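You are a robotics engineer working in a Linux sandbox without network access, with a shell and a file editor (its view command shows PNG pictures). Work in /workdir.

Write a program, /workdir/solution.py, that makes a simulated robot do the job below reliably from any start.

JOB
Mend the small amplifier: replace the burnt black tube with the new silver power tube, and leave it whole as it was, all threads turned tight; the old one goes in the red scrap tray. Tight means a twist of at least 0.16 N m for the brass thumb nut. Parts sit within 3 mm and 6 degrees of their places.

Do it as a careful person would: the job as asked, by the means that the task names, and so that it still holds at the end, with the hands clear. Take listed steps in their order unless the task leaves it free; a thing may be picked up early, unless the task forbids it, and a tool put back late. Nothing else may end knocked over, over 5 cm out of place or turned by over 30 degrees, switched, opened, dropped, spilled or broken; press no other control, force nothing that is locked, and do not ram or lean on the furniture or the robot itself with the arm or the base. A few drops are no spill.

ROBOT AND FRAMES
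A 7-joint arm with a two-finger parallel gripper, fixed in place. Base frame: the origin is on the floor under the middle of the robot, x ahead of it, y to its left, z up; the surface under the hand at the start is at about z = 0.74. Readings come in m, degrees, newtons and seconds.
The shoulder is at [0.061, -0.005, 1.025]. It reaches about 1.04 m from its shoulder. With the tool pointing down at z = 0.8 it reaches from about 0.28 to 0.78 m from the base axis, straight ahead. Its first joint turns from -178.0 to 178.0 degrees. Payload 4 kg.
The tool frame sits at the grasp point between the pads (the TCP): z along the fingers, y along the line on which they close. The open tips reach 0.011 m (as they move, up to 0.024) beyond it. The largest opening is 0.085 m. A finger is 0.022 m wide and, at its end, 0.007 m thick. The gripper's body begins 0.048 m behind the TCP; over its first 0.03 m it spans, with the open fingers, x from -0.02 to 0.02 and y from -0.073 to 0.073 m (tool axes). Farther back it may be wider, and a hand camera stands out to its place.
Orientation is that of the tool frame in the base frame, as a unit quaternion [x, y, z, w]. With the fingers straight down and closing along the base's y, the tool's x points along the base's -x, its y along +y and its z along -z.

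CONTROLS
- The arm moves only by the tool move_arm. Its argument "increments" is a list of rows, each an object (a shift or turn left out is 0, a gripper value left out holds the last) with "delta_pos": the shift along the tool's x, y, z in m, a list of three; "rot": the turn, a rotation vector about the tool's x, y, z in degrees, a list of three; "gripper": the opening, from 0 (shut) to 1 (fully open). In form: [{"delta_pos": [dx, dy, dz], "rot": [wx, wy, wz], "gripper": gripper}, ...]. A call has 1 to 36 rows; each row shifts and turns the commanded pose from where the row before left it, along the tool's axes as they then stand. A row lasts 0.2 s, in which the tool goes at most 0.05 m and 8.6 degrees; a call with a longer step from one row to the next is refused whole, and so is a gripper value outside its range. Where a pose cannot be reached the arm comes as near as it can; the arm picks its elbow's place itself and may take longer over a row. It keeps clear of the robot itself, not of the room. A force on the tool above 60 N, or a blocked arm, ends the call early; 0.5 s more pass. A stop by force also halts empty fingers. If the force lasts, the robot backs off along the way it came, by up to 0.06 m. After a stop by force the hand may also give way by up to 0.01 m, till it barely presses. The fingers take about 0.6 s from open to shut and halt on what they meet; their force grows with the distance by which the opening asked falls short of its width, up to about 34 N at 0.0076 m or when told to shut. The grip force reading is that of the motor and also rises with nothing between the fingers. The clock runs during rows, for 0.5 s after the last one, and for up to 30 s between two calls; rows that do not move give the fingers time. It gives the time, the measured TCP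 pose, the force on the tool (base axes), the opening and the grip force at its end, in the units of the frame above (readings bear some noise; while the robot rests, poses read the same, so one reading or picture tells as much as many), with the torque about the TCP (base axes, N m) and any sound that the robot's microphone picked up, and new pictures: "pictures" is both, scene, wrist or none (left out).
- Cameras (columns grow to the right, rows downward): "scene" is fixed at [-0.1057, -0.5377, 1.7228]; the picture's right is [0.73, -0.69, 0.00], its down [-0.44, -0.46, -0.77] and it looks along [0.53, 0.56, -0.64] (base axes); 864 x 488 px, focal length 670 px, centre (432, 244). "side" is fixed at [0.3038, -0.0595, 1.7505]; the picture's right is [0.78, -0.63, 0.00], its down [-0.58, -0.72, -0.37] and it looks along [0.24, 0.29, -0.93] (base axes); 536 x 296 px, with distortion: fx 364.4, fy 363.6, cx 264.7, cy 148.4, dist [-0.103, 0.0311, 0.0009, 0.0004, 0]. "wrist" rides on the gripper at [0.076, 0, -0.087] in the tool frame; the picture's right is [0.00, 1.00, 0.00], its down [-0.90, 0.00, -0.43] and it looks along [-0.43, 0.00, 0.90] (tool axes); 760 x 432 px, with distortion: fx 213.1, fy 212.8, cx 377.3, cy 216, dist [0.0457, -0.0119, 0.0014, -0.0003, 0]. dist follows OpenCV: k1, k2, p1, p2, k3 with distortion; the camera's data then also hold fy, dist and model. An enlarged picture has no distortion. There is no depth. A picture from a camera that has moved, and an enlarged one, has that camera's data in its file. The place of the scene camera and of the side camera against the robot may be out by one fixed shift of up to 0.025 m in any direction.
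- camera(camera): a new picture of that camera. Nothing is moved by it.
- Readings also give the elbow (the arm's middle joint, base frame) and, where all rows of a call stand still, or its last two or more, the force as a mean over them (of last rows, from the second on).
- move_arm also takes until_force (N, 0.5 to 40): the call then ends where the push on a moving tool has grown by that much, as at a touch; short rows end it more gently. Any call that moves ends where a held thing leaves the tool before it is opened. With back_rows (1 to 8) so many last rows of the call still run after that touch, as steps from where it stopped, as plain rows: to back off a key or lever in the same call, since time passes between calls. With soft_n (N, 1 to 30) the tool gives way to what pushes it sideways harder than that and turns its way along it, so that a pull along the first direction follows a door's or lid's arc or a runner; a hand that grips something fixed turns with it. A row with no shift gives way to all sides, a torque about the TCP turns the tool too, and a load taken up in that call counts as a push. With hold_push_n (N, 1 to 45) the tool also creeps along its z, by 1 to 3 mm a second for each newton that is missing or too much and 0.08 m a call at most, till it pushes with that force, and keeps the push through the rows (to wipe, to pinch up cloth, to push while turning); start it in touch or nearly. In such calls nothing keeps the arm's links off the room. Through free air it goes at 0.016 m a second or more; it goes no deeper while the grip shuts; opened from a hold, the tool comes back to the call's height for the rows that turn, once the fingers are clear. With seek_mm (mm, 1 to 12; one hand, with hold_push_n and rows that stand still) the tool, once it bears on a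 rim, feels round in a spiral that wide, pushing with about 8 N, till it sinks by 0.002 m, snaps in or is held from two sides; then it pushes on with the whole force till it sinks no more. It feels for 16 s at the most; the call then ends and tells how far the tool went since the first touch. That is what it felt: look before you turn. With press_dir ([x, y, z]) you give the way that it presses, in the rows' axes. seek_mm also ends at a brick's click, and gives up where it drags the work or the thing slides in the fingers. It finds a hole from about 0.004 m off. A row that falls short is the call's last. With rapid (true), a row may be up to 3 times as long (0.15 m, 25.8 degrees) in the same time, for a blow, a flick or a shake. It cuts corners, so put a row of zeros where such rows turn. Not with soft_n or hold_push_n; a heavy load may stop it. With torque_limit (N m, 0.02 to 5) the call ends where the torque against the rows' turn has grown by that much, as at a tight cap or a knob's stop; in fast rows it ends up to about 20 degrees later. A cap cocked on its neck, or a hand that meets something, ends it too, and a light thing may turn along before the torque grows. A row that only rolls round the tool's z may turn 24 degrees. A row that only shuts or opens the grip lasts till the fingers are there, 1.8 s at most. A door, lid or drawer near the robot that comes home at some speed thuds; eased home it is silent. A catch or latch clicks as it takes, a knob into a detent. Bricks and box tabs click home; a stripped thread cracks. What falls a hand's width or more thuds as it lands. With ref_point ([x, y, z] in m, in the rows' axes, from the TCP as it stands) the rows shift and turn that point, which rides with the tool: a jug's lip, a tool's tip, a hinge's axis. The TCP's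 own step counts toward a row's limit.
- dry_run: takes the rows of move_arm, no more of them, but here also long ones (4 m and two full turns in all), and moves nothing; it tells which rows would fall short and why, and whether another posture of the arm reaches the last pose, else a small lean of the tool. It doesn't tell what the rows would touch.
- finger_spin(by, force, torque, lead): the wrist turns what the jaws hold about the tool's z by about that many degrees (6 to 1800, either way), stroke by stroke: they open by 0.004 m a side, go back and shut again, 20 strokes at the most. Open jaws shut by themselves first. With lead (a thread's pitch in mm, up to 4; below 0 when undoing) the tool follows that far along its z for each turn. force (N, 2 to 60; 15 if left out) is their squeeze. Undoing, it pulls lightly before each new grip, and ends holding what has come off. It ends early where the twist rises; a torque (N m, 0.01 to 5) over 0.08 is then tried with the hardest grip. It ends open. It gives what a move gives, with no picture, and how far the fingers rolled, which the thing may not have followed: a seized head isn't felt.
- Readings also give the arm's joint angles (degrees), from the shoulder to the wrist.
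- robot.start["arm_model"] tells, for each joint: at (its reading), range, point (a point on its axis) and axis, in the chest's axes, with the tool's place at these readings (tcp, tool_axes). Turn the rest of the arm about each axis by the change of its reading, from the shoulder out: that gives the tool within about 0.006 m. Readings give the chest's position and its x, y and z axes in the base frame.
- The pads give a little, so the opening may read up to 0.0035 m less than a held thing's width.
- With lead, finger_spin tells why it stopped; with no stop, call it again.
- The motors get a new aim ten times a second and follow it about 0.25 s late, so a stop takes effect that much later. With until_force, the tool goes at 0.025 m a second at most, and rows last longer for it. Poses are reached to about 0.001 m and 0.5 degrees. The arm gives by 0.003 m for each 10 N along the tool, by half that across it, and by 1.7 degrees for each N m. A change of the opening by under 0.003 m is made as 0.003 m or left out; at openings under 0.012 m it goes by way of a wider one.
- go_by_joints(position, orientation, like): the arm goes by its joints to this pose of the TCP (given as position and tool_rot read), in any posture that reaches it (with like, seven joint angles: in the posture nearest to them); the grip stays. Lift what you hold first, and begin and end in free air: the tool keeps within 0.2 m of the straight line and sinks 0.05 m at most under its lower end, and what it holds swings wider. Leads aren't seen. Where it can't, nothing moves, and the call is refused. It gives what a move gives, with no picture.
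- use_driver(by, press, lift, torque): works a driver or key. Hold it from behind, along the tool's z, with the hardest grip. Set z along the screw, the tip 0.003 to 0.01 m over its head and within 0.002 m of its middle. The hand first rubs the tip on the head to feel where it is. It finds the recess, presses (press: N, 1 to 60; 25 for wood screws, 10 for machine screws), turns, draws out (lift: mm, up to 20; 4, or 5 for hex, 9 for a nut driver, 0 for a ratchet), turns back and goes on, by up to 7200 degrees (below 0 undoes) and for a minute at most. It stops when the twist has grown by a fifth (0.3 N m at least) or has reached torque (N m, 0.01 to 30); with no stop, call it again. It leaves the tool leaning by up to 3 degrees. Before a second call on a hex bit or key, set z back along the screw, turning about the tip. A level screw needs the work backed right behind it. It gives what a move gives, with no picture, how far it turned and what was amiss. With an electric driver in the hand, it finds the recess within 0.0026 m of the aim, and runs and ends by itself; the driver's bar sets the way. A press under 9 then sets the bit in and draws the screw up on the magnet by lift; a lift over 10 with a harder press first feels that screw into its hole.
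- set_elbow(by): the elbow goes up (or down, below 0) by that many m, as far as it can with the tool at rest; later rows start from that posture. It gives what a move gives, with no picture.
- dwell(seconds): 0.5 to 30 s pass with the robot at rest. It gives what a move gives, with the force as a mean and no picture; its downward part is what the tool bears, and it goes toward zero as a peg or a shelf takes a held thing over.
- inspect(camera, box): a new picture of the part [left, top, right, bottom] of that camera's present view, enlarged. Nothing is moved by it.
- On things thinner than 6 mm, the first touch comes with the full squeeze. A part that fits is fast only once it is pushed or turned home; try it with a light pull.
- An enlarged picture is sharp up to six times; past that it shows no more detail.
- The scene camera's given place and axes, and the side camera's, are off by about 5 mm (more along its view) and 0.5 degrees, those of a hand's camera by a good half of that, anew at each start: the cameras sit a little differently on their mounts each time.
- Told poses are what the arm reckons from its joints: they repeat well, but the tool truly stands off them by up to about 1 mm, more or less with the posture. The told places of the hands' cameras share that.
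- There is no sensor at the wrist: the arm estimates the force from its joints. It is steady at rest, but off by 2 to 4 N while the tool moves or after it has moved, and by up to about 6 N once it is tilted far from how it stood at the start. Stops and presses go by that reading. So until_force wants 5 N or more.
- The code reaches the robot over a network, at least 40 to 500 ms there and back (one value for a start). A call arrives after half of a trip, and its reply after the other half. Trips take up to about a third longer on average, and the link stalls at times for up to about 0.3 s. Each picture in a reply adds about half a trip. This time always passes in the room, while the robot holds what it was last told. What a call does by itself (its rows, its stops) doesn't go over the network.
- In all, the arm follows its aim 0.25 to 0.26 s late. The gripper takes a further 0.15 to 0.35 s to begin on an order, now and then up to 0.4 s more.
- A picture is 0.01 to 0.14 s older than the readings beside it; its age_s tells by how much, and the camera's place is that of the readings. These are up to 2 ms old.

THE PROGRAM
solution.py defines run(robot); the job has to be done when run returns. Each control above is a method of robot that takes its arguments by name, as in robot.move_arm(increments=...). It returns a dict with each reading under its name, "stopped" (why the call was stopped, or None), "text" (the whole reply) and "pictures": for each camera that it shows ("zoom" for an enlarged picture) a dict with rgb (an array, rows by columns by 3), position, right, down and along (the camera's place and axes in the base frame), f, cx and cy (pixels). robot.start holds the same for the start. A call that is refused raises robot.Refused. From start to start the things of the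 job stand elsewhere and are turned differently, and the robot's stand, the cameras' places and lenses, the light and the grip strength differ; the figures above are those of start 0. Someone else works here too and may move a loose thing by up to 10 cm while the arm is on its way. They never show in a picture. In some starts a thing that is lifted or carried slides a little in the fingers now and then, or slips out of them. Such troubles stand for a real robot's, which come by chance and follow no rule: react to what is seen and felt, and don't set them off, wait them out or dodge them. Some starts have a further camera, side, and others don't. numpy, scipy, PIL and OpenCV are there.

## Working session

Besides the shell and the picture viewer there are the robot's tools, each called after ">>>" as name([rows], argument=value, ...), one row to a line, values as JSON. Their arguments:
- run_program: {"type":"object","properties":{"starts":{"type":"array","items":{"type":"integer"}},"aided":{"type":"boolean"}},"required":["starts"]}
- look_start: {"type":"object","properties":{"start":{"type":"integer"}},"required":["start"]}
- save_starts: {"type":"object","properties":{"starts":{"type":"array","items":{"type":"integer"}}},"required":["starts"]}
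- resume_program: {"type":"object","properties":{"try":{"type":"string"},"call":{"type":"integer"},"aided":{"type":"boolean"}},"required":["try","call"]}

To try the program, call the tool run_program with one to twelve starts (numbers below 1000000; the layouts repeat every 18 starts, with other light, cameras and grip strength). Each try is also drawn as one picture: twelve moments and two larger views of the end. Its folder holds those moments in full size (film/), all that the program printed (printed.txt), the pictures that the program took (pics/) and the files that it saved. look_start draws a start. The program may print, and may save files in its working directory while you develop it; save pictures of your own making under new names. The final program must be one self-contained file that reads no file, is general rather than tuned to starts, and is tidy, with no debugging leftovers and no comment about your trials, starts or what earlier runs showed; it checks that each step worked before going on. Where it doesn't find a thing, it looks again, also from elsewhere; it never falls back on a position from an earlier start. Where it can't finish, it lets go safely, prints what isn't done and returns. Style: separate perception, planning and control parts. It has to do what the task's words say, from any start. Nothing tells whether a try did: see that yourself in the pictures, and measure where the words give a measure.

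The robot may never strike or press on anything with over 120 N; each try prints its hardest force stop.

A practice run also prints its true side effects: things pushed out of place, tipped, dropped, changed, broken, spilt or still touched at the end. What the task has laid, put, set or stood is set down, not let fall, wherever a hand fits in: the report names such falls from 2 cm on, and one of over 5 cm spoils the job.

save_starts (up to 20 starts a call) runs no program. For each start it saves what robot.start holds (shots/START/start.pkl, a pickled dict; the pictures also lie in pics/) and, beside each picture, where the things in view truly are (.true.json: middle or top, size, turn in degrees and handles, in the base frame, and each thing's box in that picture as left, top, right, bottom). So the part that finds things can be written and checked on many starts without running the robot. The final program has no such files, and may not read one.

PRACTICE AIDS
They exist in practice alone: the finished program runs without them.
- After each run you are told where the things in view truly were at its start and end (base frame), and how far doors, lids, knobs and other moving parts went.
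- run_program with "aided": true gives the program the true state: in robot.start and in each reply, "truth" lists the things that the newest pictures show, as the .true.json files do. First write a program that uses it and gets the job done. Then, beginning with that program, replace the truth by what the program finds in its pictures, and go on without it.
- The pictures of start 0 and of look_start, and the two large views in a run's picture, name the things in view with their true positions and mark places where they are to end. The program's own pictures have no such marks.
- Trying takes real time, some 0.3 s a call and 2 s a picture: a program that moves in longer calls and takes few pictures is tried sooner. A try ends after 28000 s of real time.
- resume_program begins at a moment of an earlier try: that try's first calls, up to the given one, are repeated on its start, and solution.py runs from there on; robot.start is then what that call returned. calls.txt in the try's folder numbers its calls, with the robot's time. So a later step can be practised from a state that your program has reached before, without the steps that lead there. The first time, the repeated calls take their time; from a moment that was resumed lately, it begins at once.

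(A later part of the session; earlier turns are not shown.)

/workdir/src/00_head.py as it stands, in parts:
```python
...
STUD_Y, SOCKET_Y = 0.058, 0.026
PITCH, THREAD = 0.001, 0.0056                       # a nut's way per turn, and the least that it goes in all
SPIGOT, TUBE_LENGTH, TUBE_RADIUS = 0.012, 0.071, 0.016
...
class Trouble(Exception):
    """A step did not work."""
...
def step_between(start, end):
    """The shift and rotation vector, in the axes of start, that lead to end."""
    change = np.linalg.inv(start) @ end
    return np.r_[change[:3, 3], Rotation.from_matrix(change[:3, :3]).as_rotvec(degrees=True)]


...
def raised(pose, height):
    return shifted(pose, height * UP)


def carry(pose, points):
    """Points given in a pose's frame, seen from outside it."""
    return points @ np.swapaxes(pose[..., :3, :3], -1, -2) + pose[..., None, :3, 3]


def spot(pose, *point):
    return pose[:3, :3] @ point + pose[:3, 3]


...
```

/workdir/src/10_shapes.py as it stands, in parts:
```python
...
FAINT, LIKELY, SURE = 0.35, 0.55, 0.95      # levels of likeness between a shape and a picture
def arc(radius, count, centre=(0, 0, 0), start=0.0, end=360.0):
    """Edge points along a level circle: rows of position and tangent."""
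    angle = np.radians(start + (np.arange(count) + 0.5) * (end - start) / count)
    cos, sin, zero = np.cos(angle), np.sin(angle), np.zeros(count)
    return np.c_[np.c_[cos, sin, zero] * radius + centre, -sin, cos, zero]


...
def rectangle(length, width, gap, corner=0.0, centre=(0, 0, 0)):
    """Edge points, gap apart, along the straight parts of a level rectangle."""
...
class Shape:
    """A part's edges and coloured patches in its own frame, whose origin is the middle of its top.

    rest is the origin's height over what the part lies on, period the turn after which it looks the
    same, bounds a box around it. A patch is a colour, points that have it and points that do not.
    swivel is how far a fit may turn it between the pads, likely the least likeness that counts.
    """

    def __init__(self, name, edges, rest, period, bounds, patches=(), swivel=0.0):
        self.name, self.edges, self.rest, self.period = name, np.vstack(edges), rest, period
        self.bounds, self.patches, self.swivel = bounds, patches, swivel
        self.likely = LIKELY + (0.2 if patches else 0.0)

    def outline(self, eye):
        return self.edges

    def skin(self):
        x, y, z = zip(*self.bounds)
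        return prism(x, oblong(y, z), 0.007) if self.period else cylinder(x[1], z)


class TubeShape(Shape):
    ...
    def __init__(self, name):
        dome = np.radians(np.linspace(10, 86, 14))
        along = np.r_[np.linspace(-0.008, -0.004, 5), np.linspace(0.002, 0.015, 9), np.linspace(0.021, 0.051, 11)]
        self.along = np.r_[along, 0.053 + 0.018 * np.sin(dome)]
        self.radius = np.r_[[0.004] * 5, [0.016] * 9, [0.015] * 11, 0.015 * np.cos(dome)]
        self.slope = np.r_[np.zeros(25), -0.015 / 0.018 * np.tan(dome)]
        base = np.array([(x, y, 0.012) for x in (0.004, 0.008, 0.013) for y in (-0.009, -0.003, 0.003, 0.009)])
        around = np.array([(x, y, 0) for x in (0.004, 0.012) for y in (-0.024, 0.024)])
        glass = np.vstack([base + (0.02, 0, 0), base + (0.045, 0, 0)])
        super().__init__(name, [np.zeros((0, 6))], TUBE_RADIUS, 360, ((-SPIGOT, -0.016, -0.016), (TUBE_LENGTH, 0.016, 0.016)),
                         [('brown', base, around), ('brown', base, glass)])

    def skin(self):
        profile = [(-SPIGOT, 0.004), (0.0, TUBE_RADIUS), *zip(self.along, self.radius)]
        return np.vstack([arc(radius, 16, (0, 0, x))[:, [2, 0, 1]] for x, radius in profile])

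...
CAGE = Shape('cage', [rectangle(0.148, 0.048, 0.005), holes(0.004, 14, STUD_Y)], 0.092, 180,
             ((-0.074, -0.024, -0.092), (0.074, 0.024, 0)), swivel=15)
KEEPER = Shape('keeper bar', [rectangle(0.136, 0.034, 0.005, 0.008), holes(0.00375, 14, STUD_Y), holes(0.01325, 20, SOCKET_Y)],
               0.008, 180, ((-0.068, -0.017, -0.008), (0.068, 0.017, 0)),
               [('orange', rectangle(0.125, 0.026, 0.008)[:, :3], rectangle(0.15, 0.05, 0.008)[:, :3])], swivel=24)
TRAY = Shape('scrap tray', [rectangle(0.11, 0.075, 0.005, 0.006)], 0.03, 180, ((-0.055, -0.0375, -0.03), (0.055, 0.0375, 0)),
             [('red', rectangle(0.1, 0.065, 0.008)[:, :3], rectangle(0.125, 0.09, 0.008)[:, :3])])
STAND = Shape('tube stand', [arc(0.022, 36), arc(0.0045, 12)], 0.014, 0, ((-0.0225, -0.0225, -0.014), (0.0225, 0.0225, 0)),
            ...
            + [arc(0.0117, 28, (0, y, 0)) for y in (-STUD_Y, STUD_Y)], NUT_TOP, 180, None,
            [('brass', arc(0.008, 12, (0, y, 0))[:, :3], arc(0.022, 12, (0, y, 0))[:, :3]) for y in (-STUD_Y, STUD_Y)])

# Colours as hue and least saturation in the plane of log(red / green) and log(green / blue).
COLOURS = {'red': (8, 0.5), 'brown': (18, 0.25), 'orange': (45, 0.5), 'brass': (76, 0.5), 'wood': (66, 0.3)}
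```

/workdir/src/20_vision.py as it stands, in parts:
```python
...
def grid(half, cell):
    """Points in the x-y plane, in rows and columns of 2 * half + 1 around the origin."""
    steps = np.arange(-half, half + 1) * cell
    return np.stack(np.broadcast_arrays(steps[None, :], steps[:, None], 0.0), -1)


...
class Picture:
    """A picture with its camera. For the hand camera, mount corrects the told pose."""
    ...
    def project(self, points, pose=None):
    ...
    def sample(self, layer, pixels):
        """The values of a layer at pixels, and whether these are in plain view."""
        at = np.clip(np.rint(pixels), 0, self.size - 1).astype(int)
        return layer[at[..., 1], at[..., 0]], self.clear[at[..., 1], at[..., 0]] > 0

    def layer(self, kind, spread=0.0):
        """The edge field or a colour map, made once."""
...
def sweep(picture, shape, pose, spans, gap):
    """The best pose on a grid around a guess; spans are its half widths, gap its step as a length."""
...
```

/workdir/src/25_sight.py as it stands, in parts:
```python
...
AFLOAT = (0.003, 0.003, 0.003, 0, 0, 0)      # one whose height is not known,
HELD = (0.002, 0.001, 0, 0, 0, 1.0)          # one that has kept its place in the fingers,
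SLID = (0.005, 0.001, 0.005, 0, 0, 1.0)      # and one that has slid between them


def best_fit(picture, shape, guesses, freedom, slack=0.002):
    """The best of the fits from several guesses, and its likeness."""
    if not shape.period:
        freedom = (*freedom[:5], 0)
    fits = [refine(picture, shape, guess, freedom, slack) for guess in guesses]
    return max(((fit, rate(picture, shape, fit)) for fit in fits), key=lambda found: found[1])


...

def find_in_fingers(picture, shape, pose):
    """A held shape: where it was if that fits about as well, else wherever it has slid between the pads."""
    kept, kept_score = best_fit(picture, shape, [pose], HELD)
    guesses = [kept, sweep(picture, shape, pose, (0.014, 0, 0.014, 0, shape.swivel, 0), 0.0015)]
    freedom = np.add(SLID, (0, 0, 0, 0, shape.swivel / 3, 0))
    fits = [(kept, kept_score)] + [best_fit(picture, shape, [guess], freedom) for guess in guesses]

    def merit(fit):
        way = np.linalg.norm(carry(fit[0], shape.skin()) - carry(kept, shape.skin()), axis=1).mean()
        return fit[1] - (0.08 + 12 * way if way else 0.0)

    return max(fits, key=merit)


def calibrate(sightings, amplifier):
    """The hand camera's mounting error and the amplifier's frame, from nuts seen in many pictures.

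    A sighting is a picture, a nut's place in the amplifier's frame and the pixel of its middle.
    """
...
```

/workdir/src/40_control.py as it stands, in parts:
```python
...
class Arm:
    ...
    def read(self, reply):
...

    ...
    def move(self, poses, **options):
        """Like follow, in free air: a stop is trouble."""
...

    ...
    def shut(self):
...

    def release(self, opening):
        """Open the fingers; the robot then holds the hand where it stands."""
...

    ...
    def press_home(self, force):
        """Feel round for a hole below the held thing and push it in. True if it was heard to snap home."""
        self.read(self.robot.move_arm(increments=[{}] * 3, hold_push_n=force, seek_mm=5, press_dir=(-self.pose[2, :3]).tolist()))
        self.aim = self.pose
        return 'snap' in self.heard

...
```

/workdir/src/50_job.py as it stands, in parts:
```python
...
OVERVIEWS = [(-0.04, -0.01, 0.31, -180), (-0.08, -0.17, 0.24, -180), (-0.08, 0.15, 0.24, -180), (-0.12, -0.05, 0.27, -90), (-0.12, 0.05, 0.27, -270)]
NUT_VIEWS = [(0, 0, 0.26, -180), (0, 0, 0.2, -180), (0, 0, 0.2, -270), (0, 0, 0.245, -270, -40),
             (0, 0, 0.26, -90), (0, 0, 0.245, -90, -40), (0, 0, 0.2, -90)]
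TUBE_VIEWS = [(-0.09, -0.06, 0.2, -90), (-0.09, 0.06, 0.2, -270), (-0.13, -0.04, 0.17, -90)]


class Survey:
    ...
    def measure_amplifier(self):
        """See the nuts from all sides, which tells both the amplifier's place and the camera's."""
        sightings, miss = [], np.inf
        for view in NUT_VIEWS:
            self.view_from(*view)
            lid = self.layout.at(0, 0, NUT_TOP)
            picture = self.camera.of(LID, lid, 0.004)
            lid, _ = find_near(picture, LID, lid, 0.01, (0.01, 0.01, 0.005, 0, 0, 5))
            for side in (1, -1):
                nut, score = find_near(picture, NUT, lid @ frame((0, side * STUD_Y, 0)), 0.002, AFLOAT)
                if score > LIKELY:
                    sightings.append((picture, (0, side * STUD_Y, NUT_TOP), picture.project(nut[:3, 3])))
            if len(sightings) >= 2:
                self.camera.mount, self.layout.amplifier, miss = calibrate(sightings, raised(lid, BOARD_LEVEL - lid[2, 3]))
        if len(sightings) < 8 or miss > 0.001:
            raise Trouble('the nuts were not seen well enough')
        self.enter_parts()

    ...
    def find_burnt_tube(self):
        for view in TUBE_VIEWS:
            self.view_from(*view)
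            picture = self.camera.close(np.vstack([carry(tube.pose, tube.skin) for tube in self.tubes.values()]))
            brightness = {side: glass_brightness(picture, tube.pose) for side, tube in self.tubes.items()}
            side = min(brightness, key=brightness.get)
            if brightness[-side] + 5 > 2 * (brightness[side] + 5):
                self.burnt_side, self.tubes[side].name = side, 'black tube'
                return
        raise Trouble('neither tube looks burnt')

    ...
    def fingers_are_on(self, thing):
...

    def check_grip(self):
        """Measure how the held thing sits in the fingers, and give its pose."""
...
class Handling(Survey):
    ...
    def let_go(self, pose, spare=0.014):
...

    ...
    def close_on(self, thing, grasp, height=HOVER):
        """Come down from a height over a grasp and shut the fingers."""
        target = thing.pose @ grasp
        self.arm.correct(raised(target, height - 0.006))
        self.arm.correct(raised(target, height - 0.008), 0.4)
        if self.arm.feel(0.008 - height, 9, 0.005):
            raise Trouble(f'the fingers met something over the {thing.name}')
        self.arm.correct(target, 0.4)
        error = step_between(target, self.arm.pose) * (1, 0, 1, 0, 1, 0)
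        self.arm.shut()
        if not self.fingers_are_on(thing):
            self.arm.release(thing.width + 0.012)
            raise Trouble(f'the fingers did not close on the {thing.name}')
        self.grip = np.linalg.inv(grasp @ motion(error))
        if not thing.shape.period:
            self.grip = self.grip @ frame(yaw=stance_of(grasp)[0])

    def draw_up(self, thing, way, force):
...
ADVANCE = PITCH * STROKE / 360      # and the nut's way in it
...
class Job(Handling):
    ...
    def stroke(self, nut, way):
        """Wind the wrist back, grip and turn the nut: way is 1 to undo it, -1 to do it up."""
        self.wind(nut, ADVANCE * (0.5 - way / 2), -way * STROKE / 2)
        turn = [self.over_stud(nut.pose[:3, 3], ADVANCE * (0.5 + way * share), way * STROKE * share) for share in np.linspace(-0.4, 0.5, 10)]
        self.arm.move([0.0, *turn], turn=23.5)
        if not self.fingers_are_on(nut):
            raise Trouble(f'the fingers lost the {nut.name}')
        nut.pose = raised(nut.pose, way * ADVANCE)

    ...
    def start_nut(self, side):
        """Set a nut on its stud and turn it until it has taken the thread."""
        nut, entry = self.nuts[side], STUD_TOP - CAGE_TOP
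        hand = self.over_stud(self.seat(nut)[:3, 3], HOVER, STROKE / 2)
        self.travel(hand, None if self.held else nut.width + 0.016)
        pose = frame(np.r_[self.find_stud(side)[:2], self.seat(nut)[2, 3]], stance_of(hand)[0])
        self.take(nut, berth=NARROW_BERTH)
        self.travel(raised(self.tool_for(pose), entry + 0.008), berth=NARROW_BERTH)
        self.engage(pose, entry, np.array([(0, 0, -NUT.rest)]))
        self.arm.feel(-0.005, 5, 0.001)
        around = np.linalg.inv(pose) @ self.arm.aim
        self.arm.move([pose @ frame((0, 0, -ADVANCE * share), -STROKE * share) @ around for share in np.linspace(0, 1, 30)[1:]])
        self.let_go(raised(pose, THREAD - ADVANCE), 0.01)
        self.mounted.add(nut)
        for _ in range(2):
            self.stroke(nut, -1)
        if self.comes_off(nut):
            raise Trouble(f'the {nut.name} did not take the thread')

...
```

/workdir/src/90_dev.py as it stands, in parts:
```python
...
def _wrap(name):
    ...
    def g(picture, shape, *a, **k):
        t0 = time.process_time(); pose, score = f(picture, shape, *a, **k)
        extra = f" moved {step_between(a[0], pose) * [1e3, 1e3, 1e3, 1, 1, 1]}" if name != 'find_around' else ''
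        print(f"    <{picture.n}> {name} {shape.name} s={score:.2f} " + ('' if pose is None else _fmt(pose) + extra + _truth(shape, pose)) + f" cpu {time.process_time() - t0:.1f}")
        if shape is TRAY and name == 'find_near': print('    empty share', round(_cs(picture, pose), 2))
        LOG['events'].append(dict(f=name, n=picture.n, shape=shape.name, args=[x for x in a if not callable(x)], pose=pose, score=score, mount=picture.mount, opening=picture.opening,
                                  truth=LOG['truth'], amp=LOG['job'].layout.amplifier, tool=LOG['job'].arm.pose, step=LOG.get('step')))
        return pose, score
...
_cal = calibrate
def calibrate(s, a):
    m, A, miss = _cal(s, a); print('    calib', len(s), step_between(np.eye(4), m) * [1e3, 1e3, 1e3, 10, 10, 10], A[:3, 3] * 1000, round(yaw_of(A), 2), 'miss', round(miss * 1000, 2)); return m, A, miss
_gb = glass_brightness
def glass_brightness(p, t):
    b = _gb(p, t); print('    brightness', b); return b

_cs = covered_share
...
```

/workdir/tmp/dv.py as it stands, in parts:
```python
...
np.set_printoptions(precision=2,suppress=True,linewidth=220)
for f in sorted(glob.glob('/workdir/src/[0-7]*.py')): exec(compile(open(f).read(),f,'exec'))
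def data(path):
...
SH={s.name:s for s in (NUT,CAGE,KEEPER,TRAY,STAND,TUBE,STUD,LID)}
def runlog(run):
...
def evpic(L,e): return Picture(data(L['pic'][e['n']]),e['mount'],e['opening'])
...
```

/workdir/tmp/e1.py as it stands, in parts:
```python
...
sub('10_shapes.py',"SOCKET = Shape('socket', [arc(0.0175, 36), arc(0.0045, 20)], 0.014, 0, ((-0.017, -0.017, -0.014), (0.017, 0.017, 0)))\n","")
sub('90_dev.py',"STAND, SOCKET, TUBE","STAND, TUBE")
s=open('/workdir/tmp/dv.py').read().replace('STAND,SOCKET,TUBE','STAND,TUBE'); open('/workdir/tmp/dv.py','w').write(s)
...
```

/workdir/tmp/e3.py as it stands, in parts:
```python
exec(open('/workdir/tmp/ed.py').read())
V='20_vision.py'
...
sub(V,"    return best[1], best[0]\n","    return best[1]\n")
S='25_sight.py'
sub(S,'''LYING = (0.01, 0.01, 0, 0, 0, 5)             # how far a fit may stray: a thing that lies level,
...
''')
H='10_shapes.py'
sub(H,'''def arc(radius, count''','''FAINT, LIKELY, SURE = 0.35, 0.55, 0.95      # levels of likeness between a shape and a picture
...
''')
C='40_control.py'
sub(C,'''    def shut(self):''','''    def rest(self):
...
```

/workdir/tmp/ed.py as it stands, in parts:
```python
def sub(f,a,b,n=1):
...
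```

View /workdir/tmp/a.png

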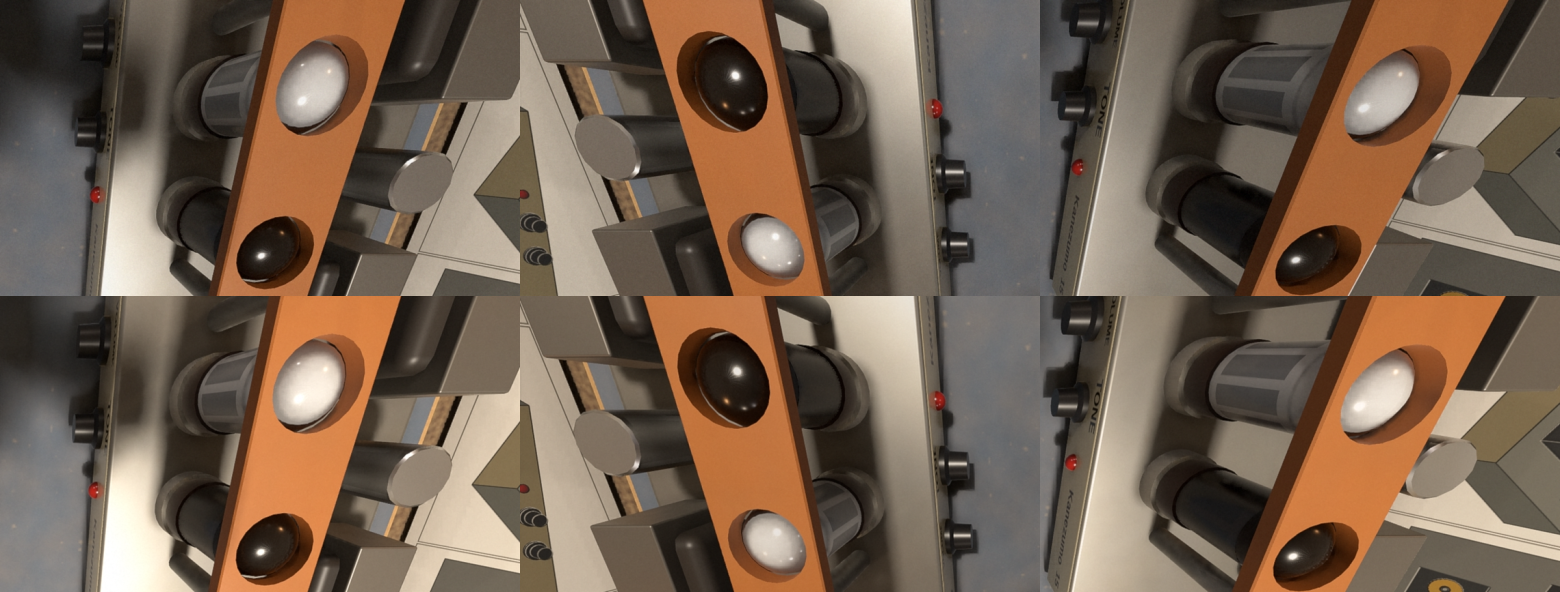

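```bash
cd /workdir && cat > tmp/e4.py <<'EOF'
exec(open('/workdir/tmp/ed.py').read())
S='25_sight.py'; H='10_shapes.py'; J='50_job.py'; C='40_control.py'
s=open('/workdir/src/'+S).read()
s=s[:s.index('def glass_brightness')]+'''def dome_brightness(picture, tube):
    """How bright the top of a tube looks."""
    points = np.vstack([arc(radius, 12, (0, 0, TUBE_LENGTH - 0.001))[:, [2, 0, 1]] for radius in (0.002, 0.004, 0.006)])
    return float(np.median(picture.sample(picture.image, picture.project(carry(tube, points)))[0]))


def covered_share(picture, tray):
    """How much of the tray's inside looks black rather than red."""
    pixels = picture.project(carry(tray, grid(9, 0.005)[4:-4].reshape(-1, 3) + (0, 0, -0.012)))
    red, seen = picture.sample(picture.layer('red'), pixels)
    brightness = picture.sample(picture.image, pixels)[0].max(axis=1)
    return float((seen & (red < 0.5) & (brightness < 0.6 * np.percentile(brightness, 75))).sum() / max(seen.sum(), 1))
'''
a=s.index('def find_in_fingers'); b=s.index('def calibrate')
s=s[:a]+'''def find_in_fingers(picture, shape, pose):
    """A held shape: about where it was if that fits as well, else wherever it has slid between the pads."""
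    kept, kept_score = best_fit(picture, shape, [pose], HELD)
    spans = np.array([shape.play[0], 0, shape.play[1], 0, shape.play[2], 0])
    freedom = spans / 3 + (0, HELD[1], 0, 0, 0, HELD[5])
    fits = [best_fit(picture, shape, [guess], freedom) for guess in (pose, sweep(picture, shape, pose, spans, 0.0015))]
    slid, slid_score = max(fits, key=lambda fit: fit[1] - 12 * way_between(shape, pose, fit[0]))
    drift = min(abs(step_between(pose, kept)[0]) / 0.0015, 1.5) ** 2
    if kept_score - 0.15 * drift > slid_score - 0.1 - 12 * way_between(shape, pose, slid):
        return kept, kept_score
    return slid, slid_score


def way_between(shape, start, end):
    return np.linalg.norm(carry(start, shape.skin()) - carry(end, shape.skin()), axis=1).mean()


'''+s[b:]
open('/workdir/src/'+S,'w').write(s)
sub(S,'''HELD = (0.002, 0.001, 0, 0, 0, 1.0)          # one that has kept its place in the fingers,
SLID = (0.005, 0.001, 0.005, 0, 0, 1.0)      # and one that has slid between them
''','''HELD = (0.002, 0.001, 0, 0, 0, 1.0)          # and one that has kept its place in the fingers
''')
sub(H,'''    swivel is how far a fit may turn it between the pads, likely the least likeness that counts.
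''','''    play is how far it may slide along its x and z and swivel between the pads; likely is the least
    likeness that counts.
''')
sub(H,"patches=(), swivel=0.0):","patches=(), play=(0, 0.014, 0), likely=LIKELY):")
sub(H,'''        self.bounds, self.patches, self.swivel = bounds, patches, swivel
        self.likely = LIKELY + (0.2 if patches else 0.0)
''','''        self.bounds, self.patches, self.play, self.likely = bounds, patches, play, likely
''')
sub(H,"('brown', base, glass)])","('brown', base, glass)], (0.014, 0.014, 0), 0.75)")
sub(H,"swivel=15)","play=(0, 0.014, 15))")
sub(H,"swivel=24)","(0, 0.014, 24), 0.7)")
sub(H,"rectangle(0.125, 0.09, 0.008)[:, :3])])","rectangle(0.125, 0.09, 0.008)[:, :3])], likely=0.7)")
sub(H,"for y in (-STUD_Y, STUD_Y)])\n\n#","for y in (-STUD_Y, STUD_Y)], likely=0.8)\n\n#")
sub(J,"NUT_VIEWS = [","TOP_VIEWS = [")
sub(J,"in NUT_VIEWS","in TOP_VIEWS")
sub(J,"TUBE_VIEWS = [(-0.09, -0.06, 0.2, -90), (-0.09, 0.06, 0.2, -270), (-0.13, -0.04, 0.17, -90)]\n","")
sub(J,"in TUBE_VIEWS","in TOP_VIEWS[1:]")
sub(J,"glass_brightness","dome_brightness")
sub('90_dev.py',"glass_brightness","dome_brightness",0)
sub('90_dev.py',"""        if shape is TRAY and name == 'find_near': print('    empty share', round(_cs(picture, pose), 2))\n""","")
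sub(C,"[{}] * 3, hold_push_n","[{}] * 15, hold_push_n")
sub(J,'''        self.arm.move([0.0, *turn], turn=23.5)
        if not self.fingers_are_on(nut):
            raise Trouble(f'the fingers lost the {nut.name}')
''','''        self.arm.shut()
        if not self.fingers_are_on(nut):
            self.arm.release(nut.width + 0.01)
            self.mounted.discard(nut)
            nut.pose = None
            raise Trouble(f'the {nut.name} is not on its stud')
        self.arm.move(turn, turn=23.5)
''')
sub(J,'''        self.let_go(raised(pose, THREAD - ADVANCE), 0.01)
''','''        if self.check_grip()[2, 3] > pose[2, 3] + THREAD + 0.002:
            raise Trouble(f'the {nut.name} did not go over its stud')
        self.let_go(raised(pose, THREAD - ADVANCE), 0.01)
''')
EOF
python3 tmp/e4.py; cat > tmp/t7.py <<'EOF'
exec(open('/workdir/tmp/dv.py').read())
for run in ('015_start1','015_start2','015_start3','015_start26','011_start28','011_start29','011_start30','011_start31','011_start32','011_start4','011_start5','011_start7'):
    L=runlog(run); E=[e for e in L['events'] if e['shape']=='scrap tray']; e=E[0]; print(run,round(covered_share(evpic(L,e),e['pose']),2),end=' ')
    if run[:3]=='015':
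        st=[s for s in L['states'] if s['index']==9][0]; print('filled',round(covered_share(Picture(data(L['pic'][st['calls']]),st['mount'],0.085),E[-1]['pose']),2),end=';')
print()
# in-hand refits
import collections
for run in sorted(glob.glob('runs/015_*'))+sorted(glob.glob('runs/013_*'))+['runs/011_start7']:
    L=runlog(run[5:]); out=[]
    for e in L['events']:
        if e['f']!='find_in_fingers': continue
        sh=SH[e['shape']]; p,s=find_in_fingers(evpic(L,e),sh,e['args'][0]); w=way_between(sh,p,e['pose'])
        if w>0.0008:
            c=lambda q: spot(q,*np.mean(sh.bounds,axis=0)); T=[np.array(t['centre']) for t in e['truth'] if 'centre' in t]; t=min(T,key=lambda t:np.linalg.norm(t-c(p)))
            R=e['amp'][:3,:3].T
            print(run[5:],e['n'],sh.name,'old',(step_between(e['args'][0],e['pose'])*[1e3,1e3,1e3,1,1,1]).round(1)[[0,2,4]],'%.2f'%e['score'],(R@(c(e['pose'])-t)*1e3).round(1),'new',(step_between(e['args'][0],p)*[1e3,1e3,1e3,1,1,1]).round(1)[[0,2,4]],'%.2f'%s,(R@(c(p)-t)*1e3).round(1))
EOF
python3 tmp/t7.py
```

```text
015_start1 0.0 filled 0.24;015_start2 0.0 filled 0.26;015_start3 0.0 filled 0.22;015_start26 0.0 filled 0.29;011_start28 0.0 011_start29 0.05 011_start30 0.0 011_start31 0.0 011_start32 0.0 011_start4 0.0 011_start5 0.0 011_start7 0.0 
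015_start1 67 nut old [ 1.3 -7.6 -0. ] 1.23 [-0.2 -0.3 -0.5] new [-0.  -5.9 -0. ] 1.27 [-0.3  1.   1.2]
015_start2 191 tube old [ 1.1 -0.4 -0. ] 1.11 [-0.1 -0.9 -0.4] new [ 0.1  0.  -0. ] 1.02 [-0.4 -1.8  0.1]
015_start26 155 keeper bar old [ 0.8 -3.   3.9] 1.27 [ 0.9 -0.8 -2.2] new [-0.  -2.3  4.2] 1.24 [ 1.   0.  -1.4]
015_start26 225 keeper bar old [ 1.4 -0.   0. ] 1.17 [ 0.4 -1.5 -2.7] new [ 0.   2.  -0.3] 1.17 [ 0.7 -0.1 -0.8]
015_start26 280 nut old [ 1.9 -2.5  0. ] 1.40 [ 1.2 -2.7 -3.5] new [ 0. -0.  0.] 1.27 [ 1.2 -0.8 -0.9]
015_start3 207 tube old [ 1.  0. -0.] 0.79 [ 1.  -0.7 -0.9] new [ 0.6 -5.4  0. ] 0.92 [ 0.1  4.7 -1.3]
015_start3 240 tube old [ 1.5 -2.2  0. ] 0.90 [ 1.   1.3 -0.4] new [ 1.3 -3.2 -0. ] 0.87 [ 0.8  2.3 -0.6]
015_start3 327 nut old [1.7 0.  0. ] 1.25 [ 0.9 -0.1 -0.3] new [-0.   1.9  0. ] 1.21 [0.9 1.5 1.7]
015_start3 392 nut old [1.7 0.  0. ] 1.31 [ 1.2 -0.7 -0.7] new [0.  1.9 0. ] 1.27 [0.5 0.8 1.3]
013_start1 139 cage old [ 0.2 -1.1  0.2] 0.80 [ 0.1  1.1 -0.1] new [0.2 0.  0. ] 0.65 [0. 1. 1.]
013_start1 193 keeper bar old [ 0.5 -5.5 -0.3] 1.32 [0.  1.8 0.6] new [-0.  -4.5  0.5] 1.31 [0.  2.3 1.5]
013_start1 272 keeper bar old [1.2 0.  0. ] 1.21 [-0.7  0.3 -1.1] new [ 0.   1.7 -0.6] 1.30 [-0.6  1.5  0.6]
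013_start1 274 keeper bar old [-0.6  1.3 -0.3] 1.36 [-0.5  0.5  0.7] new [-0.2  0.   0. ] 1.22 [-0.4  0.2 -0.6]
013_start29 269 keeper bar old [ 0.8 -1.6  0.2] 1.33 [ 0.4 -0.4 -0.8] new [-0.  -0.5  0.9] 1.35 [0.4 0.5 0.4]
013_start30 65 nut old [-0.5 -0.   2.2] 1.36 [ 1.5  0.3 -0.1] new [ 0.  -0.7  0. ] 1.34 [ 1.8 -0.4 -0.9]
013_start30 68 nut old [ 1.8  0.1 -2.9] 1.13 [ 2.3 -2.1 -3.4] new [0.  2.2 0. ] 1.17 [ 2.4  0.  -1.2]
013_start4 123 nut old [ 1.2 -1.1  0.6] 1.42 [-0.5 -2.1 -2.9] new [0.3 0.  0. ] 1.32 [-0.5 -1.2 -1.8]
```

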